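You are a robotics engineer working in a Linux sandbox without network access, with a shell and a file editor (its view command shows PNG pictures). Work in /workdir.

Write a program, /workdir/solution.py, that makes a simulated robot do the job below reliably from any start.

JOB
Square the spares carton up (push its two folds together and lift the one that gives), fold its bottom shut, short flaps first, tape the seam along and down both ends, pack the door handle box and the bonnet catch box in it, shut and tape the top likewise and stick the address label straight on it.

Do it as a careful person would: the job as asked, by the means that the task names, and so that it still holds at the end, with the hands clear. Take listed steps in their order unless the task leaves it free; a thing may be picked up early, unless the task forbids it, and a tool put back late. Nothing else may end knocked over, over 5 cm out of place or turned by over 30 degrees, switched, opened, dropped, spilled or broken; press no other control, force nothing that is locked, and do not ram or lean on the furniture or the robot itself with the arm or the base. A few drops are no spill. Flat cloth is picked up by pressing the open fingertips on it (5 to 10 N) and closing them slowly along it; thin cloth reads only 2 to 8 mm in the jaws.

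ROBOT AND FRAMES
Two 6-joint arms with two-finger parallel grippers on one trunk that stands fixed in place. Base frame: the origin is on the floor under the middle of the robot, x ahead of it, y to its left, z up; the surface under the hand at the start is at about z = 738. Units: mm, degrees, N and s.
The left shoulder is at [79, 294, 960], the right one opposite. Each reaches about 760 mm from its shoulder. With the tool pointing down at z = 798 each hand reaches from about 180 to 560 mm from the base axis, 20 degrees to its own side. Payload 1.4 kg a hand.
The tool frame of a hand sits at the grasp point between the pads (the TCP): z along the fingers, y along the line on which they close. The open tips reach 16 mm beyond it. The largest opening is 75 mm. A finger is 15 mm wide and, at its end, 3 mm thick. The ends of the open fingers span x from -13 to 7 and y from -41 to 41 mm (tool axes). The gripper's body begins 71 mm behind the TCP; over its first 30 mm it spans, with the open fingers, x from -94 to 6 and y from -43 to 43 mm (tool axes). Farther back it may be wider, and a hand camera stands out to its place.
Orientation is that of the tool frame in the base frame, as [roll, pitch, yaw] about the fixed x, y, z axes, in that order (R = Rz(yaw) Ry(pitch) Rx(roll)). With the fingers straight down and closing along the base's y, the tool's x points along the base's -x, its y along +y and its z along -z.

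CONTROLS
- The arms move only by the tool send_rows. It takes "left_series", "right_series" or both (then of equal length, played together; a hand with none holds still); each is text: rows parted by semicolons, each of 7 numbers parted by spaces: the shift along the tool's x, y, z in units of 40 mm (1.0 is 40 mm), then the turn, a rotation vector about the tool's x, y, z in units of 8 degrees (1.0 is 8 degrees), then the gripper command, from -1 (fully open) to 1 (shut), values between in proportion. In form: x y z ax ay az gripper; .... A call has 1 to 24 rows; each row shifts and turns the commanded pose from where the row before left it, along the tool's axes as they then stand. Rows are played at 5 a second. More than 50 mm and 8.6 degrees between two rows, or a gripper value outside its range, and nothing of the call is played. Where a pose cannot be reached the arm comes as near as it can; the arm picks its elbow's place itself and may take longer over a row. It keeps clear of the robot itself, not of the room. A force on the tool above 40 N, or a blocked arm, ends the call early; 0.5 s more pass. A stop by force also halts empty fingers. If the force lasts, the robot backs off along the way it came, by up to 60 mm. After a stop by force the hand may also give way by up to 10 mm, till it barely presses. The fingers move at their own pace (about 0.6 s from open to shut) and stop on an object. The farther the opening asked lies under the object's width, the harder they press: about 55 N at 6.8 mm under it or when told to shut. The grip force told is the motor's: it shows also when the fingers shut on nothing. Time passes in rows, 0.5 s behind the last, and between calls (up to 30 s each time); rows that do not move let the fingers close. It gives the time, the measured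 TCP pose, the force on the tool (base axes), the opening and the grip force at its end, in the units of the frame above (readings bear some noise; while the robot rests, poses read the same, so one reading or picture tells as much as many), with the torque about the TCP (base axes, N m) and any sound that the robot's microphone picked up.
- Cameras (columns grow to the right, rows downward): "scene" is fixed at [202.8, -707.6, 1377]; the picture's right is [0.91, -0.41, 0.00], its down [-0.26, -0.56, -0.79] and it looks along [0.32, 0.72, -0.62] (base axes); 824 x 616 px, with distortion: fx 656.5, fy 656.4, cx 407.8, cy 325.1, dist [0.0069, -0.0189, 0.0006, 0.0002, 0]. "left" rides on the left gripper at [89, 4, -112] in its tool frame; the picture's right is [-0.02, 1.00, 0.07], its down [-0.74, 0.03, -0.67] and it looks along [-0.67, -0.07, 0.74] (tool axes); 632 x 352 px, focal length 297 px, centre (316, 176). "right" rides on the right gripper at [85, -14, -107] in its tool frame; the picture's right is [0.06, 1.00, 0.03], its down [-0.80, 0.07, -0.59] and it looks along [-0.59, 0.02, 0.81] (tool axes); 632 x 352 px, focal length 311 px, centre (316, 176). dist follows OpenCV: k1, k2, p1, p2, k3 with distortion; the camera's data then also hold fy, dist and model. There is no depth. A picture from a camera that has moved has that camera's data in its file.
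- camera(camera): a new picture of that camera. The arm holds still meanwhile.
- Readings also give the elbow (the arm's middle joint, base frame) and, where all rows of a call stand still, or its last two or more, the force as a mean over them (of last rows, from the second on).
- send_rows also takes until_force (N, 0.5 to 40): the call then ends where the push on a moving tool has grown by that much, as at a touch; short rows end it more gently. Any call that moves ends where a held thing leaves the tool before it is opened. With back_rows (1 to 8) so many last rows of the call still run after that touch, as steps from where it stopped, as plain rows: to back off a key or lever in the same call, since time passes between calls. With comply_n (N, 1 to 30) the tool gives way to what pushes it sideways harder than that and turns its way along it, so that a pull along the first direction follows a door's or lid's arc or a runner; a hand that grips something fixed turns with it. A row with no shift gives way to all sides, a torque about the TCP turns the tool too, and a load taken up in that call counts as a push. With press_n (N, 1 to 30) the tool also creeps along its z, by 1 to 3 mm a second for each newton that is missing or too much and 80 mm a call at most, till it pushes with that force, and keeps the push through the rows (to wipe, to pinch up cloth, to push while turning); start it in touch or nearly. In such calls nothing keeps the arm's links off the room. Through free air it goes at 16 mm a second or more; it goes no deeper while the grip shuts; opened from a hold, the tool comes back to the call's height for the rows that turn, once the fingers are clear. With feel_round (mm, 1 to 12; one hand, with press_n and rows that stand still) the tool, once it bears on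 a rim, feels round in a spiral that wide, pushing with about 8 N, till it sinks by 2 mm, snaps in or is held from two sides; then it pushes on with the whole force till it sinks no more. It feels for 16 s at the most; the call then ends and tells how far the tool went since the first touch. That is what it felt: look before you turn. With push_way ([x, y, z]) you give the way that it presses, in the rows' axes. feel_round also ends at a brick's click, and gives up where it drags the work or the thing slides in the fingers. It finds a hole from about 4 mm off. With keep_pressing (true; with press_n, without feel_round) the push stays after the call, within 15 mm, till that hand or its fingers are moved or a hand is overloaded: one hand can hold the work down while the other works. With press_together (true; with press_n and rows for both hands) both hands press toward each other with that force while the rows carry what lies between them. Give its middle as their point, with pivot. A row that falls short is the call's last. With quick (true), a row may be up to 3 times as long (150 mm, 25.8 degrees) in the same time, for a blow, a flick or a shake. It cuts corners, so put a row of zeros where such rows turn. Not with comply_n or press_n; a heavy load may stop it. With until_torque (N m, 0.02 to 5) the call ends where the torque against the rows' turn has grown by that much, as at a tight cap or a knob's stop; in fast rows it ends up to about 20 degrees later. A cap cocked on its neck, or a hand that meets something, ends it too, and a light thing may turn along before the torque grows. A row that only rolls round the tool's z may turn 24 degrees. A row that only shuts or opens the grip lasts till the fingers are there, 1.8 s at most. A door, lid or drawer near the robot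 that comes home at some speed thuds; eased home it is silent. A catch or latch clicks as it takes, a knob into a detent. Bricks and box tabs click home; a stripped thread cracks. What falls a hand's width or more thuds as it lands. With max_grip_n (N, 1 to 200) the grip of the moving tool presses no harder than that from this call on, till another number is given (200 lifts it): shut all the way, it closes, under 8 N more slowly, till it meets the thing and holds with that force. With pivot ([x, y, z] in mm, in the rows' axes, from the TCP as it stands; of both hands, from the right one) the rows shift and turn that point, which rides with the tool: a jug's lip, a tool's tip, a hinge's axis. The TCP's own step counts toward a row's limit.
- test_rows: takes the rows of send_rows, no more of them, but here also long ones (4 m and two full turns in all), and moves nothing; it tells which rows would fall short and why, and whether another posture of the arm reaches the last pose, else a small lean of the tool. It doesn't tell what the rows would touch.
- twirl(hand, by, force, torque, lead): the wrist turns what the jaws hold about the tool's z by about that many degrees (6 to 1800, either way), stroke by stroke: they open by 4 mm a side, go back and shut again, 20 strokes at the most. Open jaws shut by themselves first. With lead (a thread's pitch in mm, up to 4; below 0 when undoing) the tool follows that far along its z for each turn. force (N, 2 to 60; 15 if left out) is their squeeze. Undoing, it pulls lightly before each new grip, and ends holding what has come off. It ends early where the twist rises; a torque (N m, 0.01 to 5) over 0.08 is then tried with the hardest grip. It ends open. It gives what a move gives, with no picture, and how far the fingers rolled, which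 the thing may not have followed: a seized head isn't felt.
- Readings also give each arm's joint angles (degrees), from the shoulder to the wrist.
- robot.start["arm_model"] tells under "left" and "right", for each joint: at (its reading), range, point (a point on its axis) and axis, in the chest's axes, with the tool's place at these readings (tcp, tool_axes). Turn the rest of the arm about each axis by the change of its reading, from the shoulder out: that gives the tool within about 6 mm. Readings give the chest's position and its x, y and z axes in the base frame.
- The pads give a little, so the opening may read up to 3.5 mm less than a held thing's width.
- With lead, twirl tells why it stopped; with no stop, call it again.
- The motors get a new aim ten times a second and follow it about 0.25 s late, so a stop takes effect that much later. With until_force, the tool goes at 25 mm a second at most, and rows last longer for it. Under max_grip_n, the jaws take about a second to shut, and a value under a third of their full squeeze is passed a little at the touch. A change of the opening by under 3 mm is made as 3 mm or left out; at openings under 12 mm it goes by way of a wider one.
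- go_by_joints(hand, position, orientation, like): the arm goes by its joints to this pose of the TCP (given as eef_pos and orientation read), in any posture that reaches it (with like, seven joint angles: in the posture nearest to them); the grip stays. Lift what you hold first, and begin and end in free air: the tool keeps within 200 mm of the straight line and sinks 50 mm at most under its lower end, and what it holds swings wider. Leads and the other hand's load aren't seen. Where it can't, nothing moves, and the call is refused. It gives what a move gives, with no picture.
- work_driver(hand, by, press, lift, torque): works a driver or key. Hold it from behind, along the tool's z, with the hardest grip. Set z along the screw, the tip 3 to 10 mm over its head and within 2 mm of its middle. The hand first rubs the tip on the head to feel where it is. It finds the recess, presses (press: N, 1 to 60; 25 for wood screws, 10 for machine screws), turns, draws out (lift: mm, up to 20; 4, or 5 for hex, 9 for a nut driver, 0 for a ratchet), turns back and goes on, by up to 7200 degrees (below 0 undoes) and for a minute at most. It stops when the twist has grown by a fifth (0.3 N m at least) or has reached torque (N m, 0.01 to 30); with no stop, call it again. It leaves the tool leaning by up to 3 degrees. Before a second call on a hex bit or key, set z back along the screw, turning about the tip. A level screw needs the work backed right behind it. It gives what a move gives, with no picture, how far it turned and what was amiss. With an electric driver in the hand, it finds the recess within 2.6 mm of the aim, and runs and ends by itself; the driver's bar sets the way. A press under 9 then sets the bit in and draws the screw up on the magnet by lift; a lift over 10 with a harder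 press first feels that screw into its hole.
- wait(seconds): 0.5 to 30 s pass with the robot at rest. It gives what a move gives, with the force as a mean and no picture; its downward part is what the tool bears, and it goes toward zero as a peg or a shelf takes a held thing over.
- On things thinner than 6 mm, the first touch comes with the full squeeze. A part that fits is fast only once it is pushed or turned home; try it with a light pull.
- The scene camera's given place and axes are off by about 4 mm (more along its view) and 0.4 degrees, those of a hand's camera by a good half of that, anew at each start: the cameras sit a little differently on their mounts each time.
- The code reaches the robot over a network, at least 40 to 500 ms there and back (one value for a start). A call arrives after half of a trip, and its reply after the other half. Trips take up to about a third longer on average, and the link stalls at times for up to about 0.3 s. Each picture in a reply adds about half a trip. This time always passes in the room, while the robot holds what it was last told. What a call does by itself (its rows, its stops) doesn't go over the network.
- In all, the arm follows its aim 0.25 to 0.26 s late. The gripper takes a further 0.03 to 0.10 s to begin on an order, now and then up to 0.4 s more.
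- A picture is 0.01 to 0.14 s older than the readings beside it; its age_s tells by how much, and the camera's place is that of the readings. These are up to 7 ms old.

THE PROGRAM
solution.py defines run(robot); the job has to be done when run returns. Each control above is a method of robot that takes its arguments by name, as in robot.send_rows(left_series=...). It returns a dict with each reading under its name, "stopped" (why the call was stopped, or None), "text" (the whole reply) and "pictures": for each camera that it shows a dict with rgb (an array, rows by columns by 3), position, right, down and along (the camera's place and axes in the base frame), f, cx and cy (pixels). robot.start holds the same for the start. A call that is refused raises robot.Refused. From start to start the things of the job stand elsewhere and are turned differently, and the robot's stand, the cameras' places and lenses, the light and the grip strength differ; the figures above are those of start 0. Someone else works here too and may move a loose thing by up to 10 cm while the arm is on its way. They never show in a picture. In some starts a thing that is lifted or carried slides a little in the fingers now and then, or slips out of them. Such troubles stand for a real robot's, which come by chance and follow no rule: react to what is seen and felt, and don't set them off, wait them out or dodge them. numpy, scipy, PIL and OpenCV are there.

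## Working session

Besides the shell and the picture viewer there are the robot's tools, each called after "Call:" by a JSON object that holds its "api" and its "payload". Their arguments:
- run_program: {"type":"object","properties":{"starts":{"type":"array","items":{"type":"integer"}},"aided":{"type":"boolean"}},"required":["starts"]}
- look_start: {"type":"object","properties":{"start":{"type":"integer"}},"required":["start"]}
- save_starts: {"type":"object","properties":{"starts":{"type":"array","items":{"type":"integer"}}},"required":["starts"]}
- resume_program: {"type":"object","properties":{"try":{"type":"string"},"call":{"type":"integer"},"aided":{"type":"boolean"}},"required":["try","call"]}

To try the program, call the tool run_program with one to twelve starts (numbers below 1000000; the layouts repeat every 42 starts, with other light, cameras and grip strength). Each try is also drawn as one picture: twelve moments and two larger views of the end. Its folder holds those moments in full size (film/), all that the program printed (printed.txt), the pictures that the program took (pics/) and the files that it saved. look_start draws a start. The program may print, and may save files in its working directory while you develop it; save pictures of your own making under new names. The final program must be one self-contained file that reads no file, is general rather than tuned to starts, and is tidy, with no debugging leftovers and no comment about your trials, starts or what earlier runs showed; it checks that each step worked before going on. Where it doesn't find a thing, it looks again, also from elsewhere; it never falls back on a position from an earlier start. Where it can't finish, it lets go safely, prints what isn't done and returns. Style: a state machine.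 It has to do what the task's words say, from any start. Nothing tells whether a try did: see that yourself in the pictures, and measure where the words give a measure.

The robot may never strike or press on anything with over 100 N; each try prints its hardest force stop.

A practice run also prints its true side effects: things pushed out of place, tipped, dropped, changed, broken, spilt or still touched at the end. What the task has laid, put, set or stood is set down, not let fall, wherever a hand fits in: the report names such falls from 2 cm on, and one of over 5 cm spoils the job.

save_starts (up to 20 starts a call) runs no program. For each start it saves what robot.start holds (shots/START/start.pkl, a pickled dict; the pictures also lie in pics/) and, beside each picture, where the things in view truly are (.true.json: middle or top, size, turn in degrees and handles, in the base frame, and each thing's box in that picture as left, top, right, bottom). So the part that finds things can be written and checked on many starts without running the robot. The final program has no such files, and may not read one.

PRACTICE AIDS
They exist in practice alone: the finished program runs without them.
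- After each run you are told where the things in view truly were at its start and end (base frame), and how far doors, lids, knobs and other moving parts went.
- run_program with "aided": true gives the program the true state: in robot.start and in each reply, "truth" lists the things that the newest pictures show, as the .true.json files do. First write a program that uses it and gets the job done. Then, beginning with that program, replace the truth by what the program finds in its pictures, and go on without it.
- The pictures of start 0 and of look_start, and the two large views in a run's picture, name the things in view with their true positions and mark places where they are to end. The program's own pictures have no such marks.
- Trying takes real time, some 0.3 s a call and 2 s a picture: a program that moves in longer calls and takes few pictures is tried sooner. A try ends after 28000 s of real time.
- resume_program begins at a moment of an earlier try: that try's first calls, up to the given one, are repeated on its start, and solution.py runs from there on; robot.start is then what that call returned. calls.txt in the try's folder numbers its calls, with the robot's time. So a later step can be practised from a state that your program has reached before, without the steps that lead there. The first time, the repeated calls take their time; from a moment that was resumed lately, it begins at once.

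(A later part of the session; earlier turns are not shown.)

View /workdir/v/a.png

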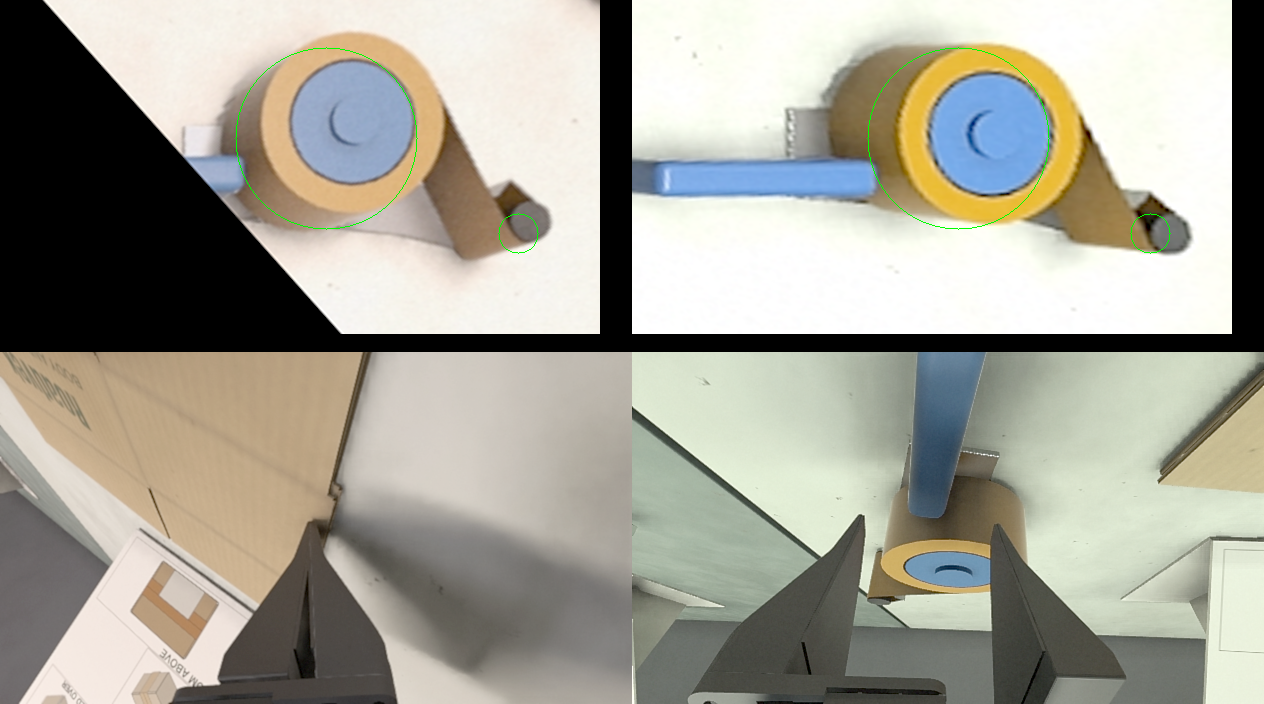

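```bash
cd /workdir && ls && cat b.sh o.sh p.sh
```

```text
b.sh
exp
o.sh
p.sh
pics
runs
shots
solution.py
src
start0
tools
v
# sh b.sh EXP START   |   sh b.sh EXP RUNNUM CLOCK  (resume)
python3 - "$@" <<'P'
import sys,pickle,glob,os
a=sys.argv; st=None; arg=a[2]
if len(a)>3:
    d=glob.glob('runs/%03d_*'%int(a[2]))[0]
    C=pickle.load(open(d+'/calls.pkl','rb'))
    st,r=min(C,key=lambda c:abs(c[1]['clock']-float(a[3])))
    L=[l.split() for l in open(d+'/calls.txt') if 'camera' not in l]
    n=min(L,key=lambda l:abs(float(l[1])-r['clock']))
    print('resume',d[5:],'call',n,r['clock'])
    r['pictures']={}; pickle.dump(r,open('/tmp/s.pkl','wb')); arg='/tmp/s.pkl'
src=open('src/kin.py').read()+open('src/dev1.py').read()+'RESTORE=%r\n'%(st,)+''.join(open('exp/%s.py'%e).read() for e in a[1].split(','))
open('solution.py','w').write(src)
os.system('python3 tools/dry.py '+arg+'; date')
P
d=$(ls -d runs/* | tail -1); grep -v "changed by as much" $d/out.txt | sed 's/ w 0.0//g; s/\.0\b//g' | tr -s ' ' | cut -c1-${1:-200}
d=$(ls -d runs/* | tail -1); python3 - $d "$@" <<'P'
exec(open('tools/common.py').read())
fs=sorted(glob.glob(sys.argv[1]+'/pics/*.png'))
fs=[f for f in fs if not os.path.basename(f).startswith('000')]
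sel=eval('fs['+(sys.argv[2] if len(sys.argv)>2 else ':')+']')
ims=[cv2.imread(f) for f in sel]
ims=[cv2.resize(i,(471,352),interpolation=cv2.INTER_AREA) if i.shape[0]>400 else i for i in ims]
mont(ims,int(sys.argv[3]) if len(sys.argv)>3 else 3,'v/a.png',float(sys.argv[4]) if len(sys.argv)>4 else 1,[os.path.basename(f)[:-4] for f in sel])
P
```

```bash
cd /workdir && cat src/kin.py src/dev1.py
```

```text
import math

import cv2
import numpy as np
from scipy.optimize import least_squares
from scipy.spatial.transform import Rotation

HANDS = ("left", "right")
X, Y, Z = np.eye(3)


# ---------------------------------------------------------------- geometry

def vec(*values):
    return np.array(values, float)


def unit(v):
    return np.asarray(v, float) / np.linalg.norm(v)


def rot(axis, degrees):
    """Rotation matrix about an axis."""
    x, y, z = unit(axis)
    k = np.array([[0, -z, y], [z, 0, -x], [-y, x, 0]])
    a = np.radians(degrees)[..., None, None]
    return np.eye(3) + np.sin(a) * k + (1 - np.cos(a)) * (k @ k)


def from_rotvec(degrees):
    angle = np.linalg.norm(degrees)
    return rot(degrees, angle) if angle > 1e-9 else np.eye(3)


def to_rotvec(R):
    return Rotation.from_matrix(R).as_rotvec(degrees=True)


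def pose(p=(0, 0, 0), R=np.eye(3)):
    T = np.zeros(np.broadcast_shapes(np.shape(p)[:-1], R.shape[:-2]) + (4, 4))
    T[..., :3, :3], T[..., :3, 3], T[..., 3, 3] = R, p, 1
    return T


def inv(T):
    return pose(-T[:3, :3].T @ T[:3, 3], T[:3, :3].T)


def apply(T, points):
    shift = T[..., None, :3, 3] if T.ndim > 2 and np.ndim(points) > 1 else T[..., :3, 3]
    return np.asarray(points, float) @ np.swapaxes(T[..., :3, :3], -1, -2) + shift


def axes(z, x):
    """The orientation with this z axis whose x axis is nearest to x."""
    z = unit(z)
    x = unit(np.asarray(x, float) - z * np.dot(x, z))
    return np.column_stack([x, np.cross(z, x), z])


def shifted(T, shift):
    return pose(T[:3, 3] + shift, T[:3, :3])


def blend(A, B, t):
    turn = to_rotvec(A[:3, :3].T @ B[:3, :3])
    return pose(A[:3, 3] + t * (B[:3, 3] - A[:3, 3]), A[:3, :3] @ from_rotvec(t * turn))


def apart(A, B):
    """Distance (mm) and angle (degrees) between two poses."""
    return (np.linalg.norm(A[:3, 3] - B[:3, 3]),
            np.linalg.norm(to_rotvec(A[:3, :3].T @ B[:3, :3])))


def wrap(degrees, period=360):
    return (degrees + period / 2) % period - period / 2


def heading(v):
    return math.degrees(math.atan2(v[1], v[0]))


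# ---------------------------------------------------------------- arm kinematics
# Joints, alike for both arms: base yaw, shoulder, elbow, wrist pitch, wrist yaw, roll.

BASE = {"left": vec(60, 300, 960), "right": vec(60, -300, 960)}
JOINT_AXES = (Z, Y, Y, Y, X, -Z)
JOINT_ZERO = vec(0, 0, 90, 90, 0, 0)
LINKS = (vec(20, 0, 0), vec(0, 0, 264), vec(245, 0, 60), vec(0, 0, -74), vec(0, 0, 0),
         vec(-44, 0, -166.3))
TOOL_DOWN = np.diag([-1.0, 1.0, -1.0])
JOINT_LOW = vec(-145, -88, 2, -88, -88, -118)
JOINT_HIGH = vec(145, 118, 175, 88, 88, 118)


def link_frames(hand, q):
    """The frame of each link at its joint, and last the tool's, for one posture or many."""
    q = np.asarray(q, float) - JOINT_ZERO
    p, R, frames = BASE[hand], np.eye(3), []
    for i, (axis, link) in enumerate(zip(JOINT_AXES, LINKS)):
        R = R @ rot(axis, q[..., i])
        frames.append(pose(p, R))
        p = p + R @ link
    return frames + [pose(p, R @ TOOL_DOWN)]


def joints_for(hand, T):
    """Elbow-up joint angles of tool poses, and their least distance from a limit."""
    R = T[..., :3, :3] @ TOOL_DOWN
    x, y, z = np.moveaxis(T[..., :3, 3] - R @ LINKS[5] - BASE[hand], -1, 0)
    base = np.arctan2(y, x)
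    R = rot(Z, -np.degrees(base)) @ R
    side = np.arcsin(np.clip(-R[..., 1, 2], -1, 1))
    pitch = np.arctan2(R[..., 0, 2], R[..., 2, 2])
    roll = -np.arctan2(R[..., 1, 0], R[..., 1, 1])
    out, up = np.hypot(x, y) - 20 + 74 * np.sin(pitch), z + 74 * np.cos(pitch)
    fore, span = math.hypot(245, 60), np.hypot(out, up)
    bend = np.arccos(np.clip((span ** 2 - 264 ** 2 - fore ** 2) / (2 * 264 * fore), -1, 1))
    shoulder = np.arctan2(out, up) - np.arctan2(fore * np.sin(bend), 264 + fore * np.cos(bend))
    elbow = bend + math.atan2(60, 245)
    q = wrap(np.degrees(np.stack([base, shoulder, elbow, pitch + np.pi - shoulder - elbow,
                                  side, roll], -1)))
    margin = np.minimum(q - JOINT_LOW, JOINT_HIGH - q).min(-1)
    return q, np.minimum(margin, 264 + fore - 3 - span)


STIFFNESS = vec(80, 80, 80, 10, 10, 10)     # N m per radian


def jacobian(hand, q, point):
    """Motion of a point of the tool (m per radian) and its turn, for each joint."""
    frames = link_frames(hand, q)
    turn = np.array([F[:3, :3] @ a for F, a in zip(frames, JOINT_AXES)])
    arm = np.array([point - F[:3, 3] for F in frames[:6]]) / 1000
    return np.hstack([np.cross(turn, arm), turn])


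# ---------------------------------------------------------------- clearance
# An arm is a set of balls (x, y, z, radius) on its links; the room is a set of blocks.

LINK_BALLS = {
    1: [(0, 0, 100, 40), (0, 0, 180, 40)],
    2: [(0, 0, 0, 50), (60, 0, 55, 40), (120, 0, 60, 32), (180, 0, 60, 32)],
    3: [(0, 0, 0, 44), (50, 0, -30, 30), (72, 0, -74, 40)],
    6: [(-44, 0, -166, 42), (-44, 0, -130, 38), (-68, 20, -90, 27), (-68, -20, -90, 27),
        (-20, 20, -90, 27), (-20, -20, -90, 27), (20, 0, -115, 16), (55, 0, -115, 18),
        (93, 0, -117, 30)]}
FINGER_BALLS = np.array([(-30, 0, -55, 18), (-14, 2, -32, 13), (-6, 2, -12, 9), (-3, 1, 10, 5)])


def arm_balls(hand, q, opening, held=()):
    """The balls of an arm; the fingertips come last, after those of what it holds."""
    frames = link_frames(hand, q)
    fingers = np.repeat(FINGER_BALLS + vec(0, opening / 2, 0, 0), 2, 0)
    fingers[::2, 1] *= -1
    groups = list(LINK_BALLS.items()) + [(6, np.vstack([np.reshape(held, (-1, 4)), fingers]))]
    centres = np.concatenate([apply(frames[i], np.array(b)[:, :3]) for i, b in groups], -2)
    return centres, np.concatenate([np.array(b)[:, 3] for _, b in groups])


def block(frame, low, high):
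    """A block that spans from low to high in a frame."""
    low, high = vec(*low), vec(*high)
    return frame @ pose((low + high) / 2), np.abs(high - low) / 2


def gaps_to_blocks(balls, blocks):
    centres, radii = balls
    gap = np.full(centres.shape[:-1], 999.0)
    for frame, half in blocks:
        beyond = np.abs((centres - frame[:3, 3]) @ frame[:3, :3]) - half
        gap = np.minimum(gap, np.linalg.norm(np.maximum(beyond, 0), axis=-1)
                         + np.minimum(beyond.max(-1), 0))
    return gap - radii


def gap_between(a, b):
    distance = np.linalg.norm(a[0][..., :, None, :] - b[0][..., None, :, :], axis=-1)
    return (distance - a[1][:, None] - b[1]).min((-1, -2))

import pickle, builtins
np.set_printoptions(precision=1, suppress=True, linewidth=170)
_LOG=open('out.txt','w')
def print(*a): builtins.print(*a,file=_LOG,flush=True)
TIP=vec(-3,0,16)
def tip(p,R): return pose(p-R@TIP,R)
NOF=np.zeros(3)
class Rig:
    def __init__(s, robot, sync=False):
        s.robot = robot; s.r = robot.start
        s.cmd = {h: s.at(h) for h in HANDS}
        s.aim = dict(s.cmd); s.force={h:NOF for h in HANDS}; s.point={h:TIP for h in HANDS}; s.load={h:None for h in HANDS}
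        s.grip = {h: (s.r[h+'_width'] if s.r[h+'_grasp_force']<5 else 0) for h in HANDS}
        s.calls=[]; s.extra=set()
    def restore(s, st):
        for k in ('cmd','aim','force','point'): setattr(s,k,{h:np.array(v) for h,v in st[k].items()})
        s.grip=st['grip']; s.load=st['load']
    def dump(s):
        d={k:{h:np.round(v,6).tolist() for h,v in getattr(s,k).items()} for k in ('cmd','aim','force','point')}
        d['grip']=dict(s.grip); d['load']=dict(s.load); return d
    def at(s, h):
        return pose(s.r[h+'_eef_pos'], Rotation.from_euler('xyz', s.r[h+'_orientation'], degrees=True).as_matrix())
    def command(s,h,T,F):
        q,m=joints_for(h,T); assert m>-0.5,(h,T[:3,3],q,m)
        tq=jacobian(h,q,apply(T,s.point[h]))[:,:3]@F
        if s.load[h]: tq=tq+jacobian(h,q,apply(T,s.load[h][1]))[:,2]*s.load[h][0]
        q=np.clip(q+np.degrees(tq/STIFFNESS),JOINT_LOW+0.3,JOINT_HIGH-0.3); q[2]=max(q[2],22)
        return q
    def path(s, step=25, turn=6, **kw):
        ways={h:[(s.aim[h],s.force[h])]+[w if isinstance(w,tuple) else (w,NOF) for w in kw.pop(h)] for h in HANDS if h in kw}
        N=max(len(w) for w in ways.values())
        rows={h:[] for h in ways}; last=dict(s.cmd)
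        for i in range(N-1):
            seg={h:(w[min(i,len(w)-1)],w[min(i+1,len(w)-1)]) for h,w in ways.items()}
            n=max(1,max(int(np.ceil(max(apart(a[0],b[0])[0]/step,apart(a[0],b[0])[1]/turn,np.linalg.norm(a[1]-b[1])/2))) for a,b in seg.values()))
            while True:
                out={h:[] for h in ways}
                for h,(a,b) in seg.items():
                    P=pose(s.point[h])
                    for k in range(1,n+1):
                        T=blend(a[0]@P,b[0]@P,k/n)@inv(P); F=a[1]+(b[1]-a[1])*k/n
                        out[h].append((link_frames(h,s.command(h,T,F))[-1],T,F))
                if all(apart(a,b[0])[0]<48 and apart(a,b[0])[1]<8.4 for h in ways for a,b in zip([last[h]]+[o[0] for o in out[h]],out[h])): break
                n+=1+n//3; assert n<300
            for h in ways: rows[h]+=out[h]; last[h]=out[h][-1][0]
        return s.play(rows,**kw)
    def go(s,**kw):
        return s.path(**{k:([v] if k in HANDS else v) for k,v in kw.items()})
    def swing(s,**goals):
        n=1
        Q={h:(joints_for(h,s.aim[h])[0],joints_for(h,T)[0]) for h,T in goals.items()}
        for h,T in goals.items(): assert joints_for(h,T)[1]>0,(h,joints_for(h,T))
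        while True:
            P={h:[link_frames(h,a+(b-a)*k/n)[-1] for k in range(n+1)] for h,(a,b) in Q.items()}
            if all(apart(a,b)[0]<30 and apart(a,b)[1]<7 for p in P.values() for a,b in zip(p,p[1:])): break
            n+=1
        return s.path(step=40,turn=8,**{h:p[1:] for h,p in P.items()})
    def play(s, rows, **kw):
        n = max(len(p) for p in rows.values())
        for i in range(0, n, 24):
            args = {}
            for h, p in rows.items():
                text = []
                for T,A,F in p[i:i+24]:
                    D = inv(s.cmd[h]) @ T
                    v = list(D[:3,3]/40) + list(to_rotvec(D[:3,:3])/8) + [float(np.clip(1-2*s.grip[h]/75,-1,1))]
                    text.append(' '.join('%.5f' % x for x in v))
                    s.cmd[h],s.aim[h],s.force[h] = T,A,F
                args[h+'_series'] = ';'.join(text)
            s.r = s.robot.send_rows(**args, **kw)
            stop=s.r['stopped']
            for l in s.r['text'].split('\n'):
                if not l.startswith(('left_','right_','chest','clock','left j','right j','stopped','stops so','hardest')): print('  !',l)
            if stop:
                print('STOP', stop[:120])
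                for h in rows: s.cmd[h]=s.aim[h]=s.at(h); s.force[h]=NOF
            s.calls.append((s.dump(), {k:v for k,v in s.r.items() if k!='pictures'}))
            if stop: return False
        return True
    def jaws(s,**w):
        s.grip.update(w); return s.go(**{h:(s.aim[h],s.force[h]) for h in w})
    def show(s, tag, hands=HANDS):
        print(tag,'t',s.r['clock'],*[x for h in hands for x in (h[0], apply(s.at(h),s.point[h]).round().astype(int), 'e', (apply(s.at(h),s.point[h])-apply(s.aim[h],s.point[h])).round().astype(int), 'F', np.round(s.r[h+'_force']).astype(int))])
    def pic(s, *cams):
        for cam in cams: r = s.robot.camera(camera=cam)
        return r
    def truth(s, cam=None):
        r = s.pic(cam) if cam else s.r
        s.T = {t['name'].replace('spares carton ','').replace('spares ',''): t for t in r['truth']}
        return s.T
    def state(s, tag, cam=None):
        T = s.truth(cam)
        c = T.get('carton', {})
        print(tag, 't',s.r['clock'], 'C', c.get('centre'), c.get('yaw'), c.get('tilt'), ' '.join('%s=%.0f' % (''.join(w[0] for w in n.split()), t['now']) for n, t in sorted(T.items()) if abs(t.get('now',0))>1.5 and (n not in ('back wall','right wall') or 'left wall' not in T)))
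    def end(s):
        s.r=s.robot.wait(seconds=0.5)
        s.calls.append((s.dump(), {k:v for k,v in s.r.items() if k!='pictures'}))
        pickle.dump(s.calls, open('calls.pkl','wb'))
def cframe(g):
    """Centre of the tube, axes u (length), w (to top), n; and wall angle."""
    T=g.T
    if type(g.robot).__name__=='Mock' and hasattr(g,'assume'): return g.assume,90
    wall=[n for n in ('left wall','right wall','back wall') if n in T][0]
    w=-unit(T[wall]['axis']); th=T[wall]['now'] if wall!='back wall' else 180-T[wall]['now']
    u=sum(sg*unit(T[n]['axis']) for n,sg in (('back bottom flap',1),('back top flap',-1),('front bottom flap',-1),('front top flap',1)) if n in T)
    R=axes(np.cross(u,w),u); d=R@vec(np.cos(np.radians(th)),0,np.sin(np.radians(th)))*75; a=R[:,0]*105
    c=np.mean([vec(*T[n]['pivot'])-o for n,o in (('left wall',-a+d),('right wall',a-d),('back wall',a+d)) if n in T],0)
    return pose(c,R),th
def cs(a): return np.cos(np.radians(a))
def sn(a): return np.sin(np.radians(a))
def run(robot):
    g=Rig(robot)
    if RESTORE: g.restore(RESTORE)
    try: main(g)
    finally: g.end()
ORIENT=Rotation.random(12000,random_state=1).as_matrix()
def room(g):
    return [block(np.eye(4),(-500,-1500,0),(1500,1500,738)),block(np.eye(4),(-200,-420,800),(125,420,900)),
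            block(pose((675,-136,738),rot(Z,-93)),(-210,-40,0),(210,97,265)),block(pose((675,-136,738),rot(Z,-93)),(-210,-97,0),(210,97,80))]
def tube(F,lo=-127,hi=127): return block(F,(-108.4,lo,-78.4),(108.4,hi,78.4))
def search(h,ways,w=0,ok=None,other=None,skip=4,held=(),extra=None,O=None):
    """ways: [(tip position, world rotation applied to the orientation, blocks)]"""
    O=ORIENT if O is None else O
    if ok is not None: O=O[ok(O)]
    def score(O):
        M=[];C=[]
        for p,Rw,B in ways:
            q,m=joints_for(h,tip(p,Rw@O)); b=arm_balls(h,q,w,held)
            c=gaps_to_blocks(b,B)[:,:-skip]; c[:,-(8-skip):]*=1.6; c=c.min(-1)
            if other is not None: c=np.minimum(c,gap_between(b,other)-15)
            M.append(m); C.append(c)
        m,c=np.min(M,0),np.min(C,0)
        return np.minimum(m,c)+0.1*np.minimum(m,30)+0.1*np.minimum(c,30)+(extra(O) if extra else 0),m,c
    for sp in (8,3,0):
        s,m,c=score(O); i=s.argmax(); best=O[i]; res=(m[i],c[i])
        O=Rotation.from_rotvec(np.random.RandomState(0).randn(200,3)*sp*(np.arange(200)>0)[:,None],degrees=True).as_matrix()@best
        if ok is not None: O=O[ok(O)]
    print('search',h,'margin %.0f clear %.0f'%res,'z',best[:,2],'x',best[:,0])
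    return best
def balls(g,h): return arm_balls(h,joints_for(h,g.aim[h])[0],g.grip[h])
def travel(g,h,T,B,held=(),need=8):
    o=balls(g,HANDS[h=='left']); a=joints_for(h,g.aim[h])[0]; b,m=joints_for(h,T); assert m>0,(h,b,m)
    t=np.linspace(0,1,16)[:,None]
    def clear(q):
        x=arm_balls(h,q,g.grip[h],held); return np.minimum(gaps_to_blocks(x,B).min(-1),gap_between(x,o)-15)
    need=min(need,clear(a)-1,clear(b)-1)
    if clear(a+(b-a)*np.linspace(0,1,40)[:,None]).min()<need:
        rs=np.random.RandomState(0); V=np.clip(a+(b-a)*rs.rand(400,1)+rs.randn(400,6)*rs.uniform(5,40,(400,1)),JOINT_LOW+vec(5,5,35,5,5,5),JOINT_HIGH-5)
        V=V[np.abs(joints_for(h,link_frames(h,V)[-1])[0]-V).max(-1)<1]
        V=V[np.argsort(np.linalg.norm(V-a,axis=1)+np.linalg.norm(V-b,axis=1))]
        for v in V:
            if clear(np.vstack([a+(v-a)*t,v+(b-v)*t])).min()>=need: break
        else: raise RuntimeError('no way')
        g.swing(**{h:link_frames(h,v)[-1]})
    g.swing(**{h:T})
```

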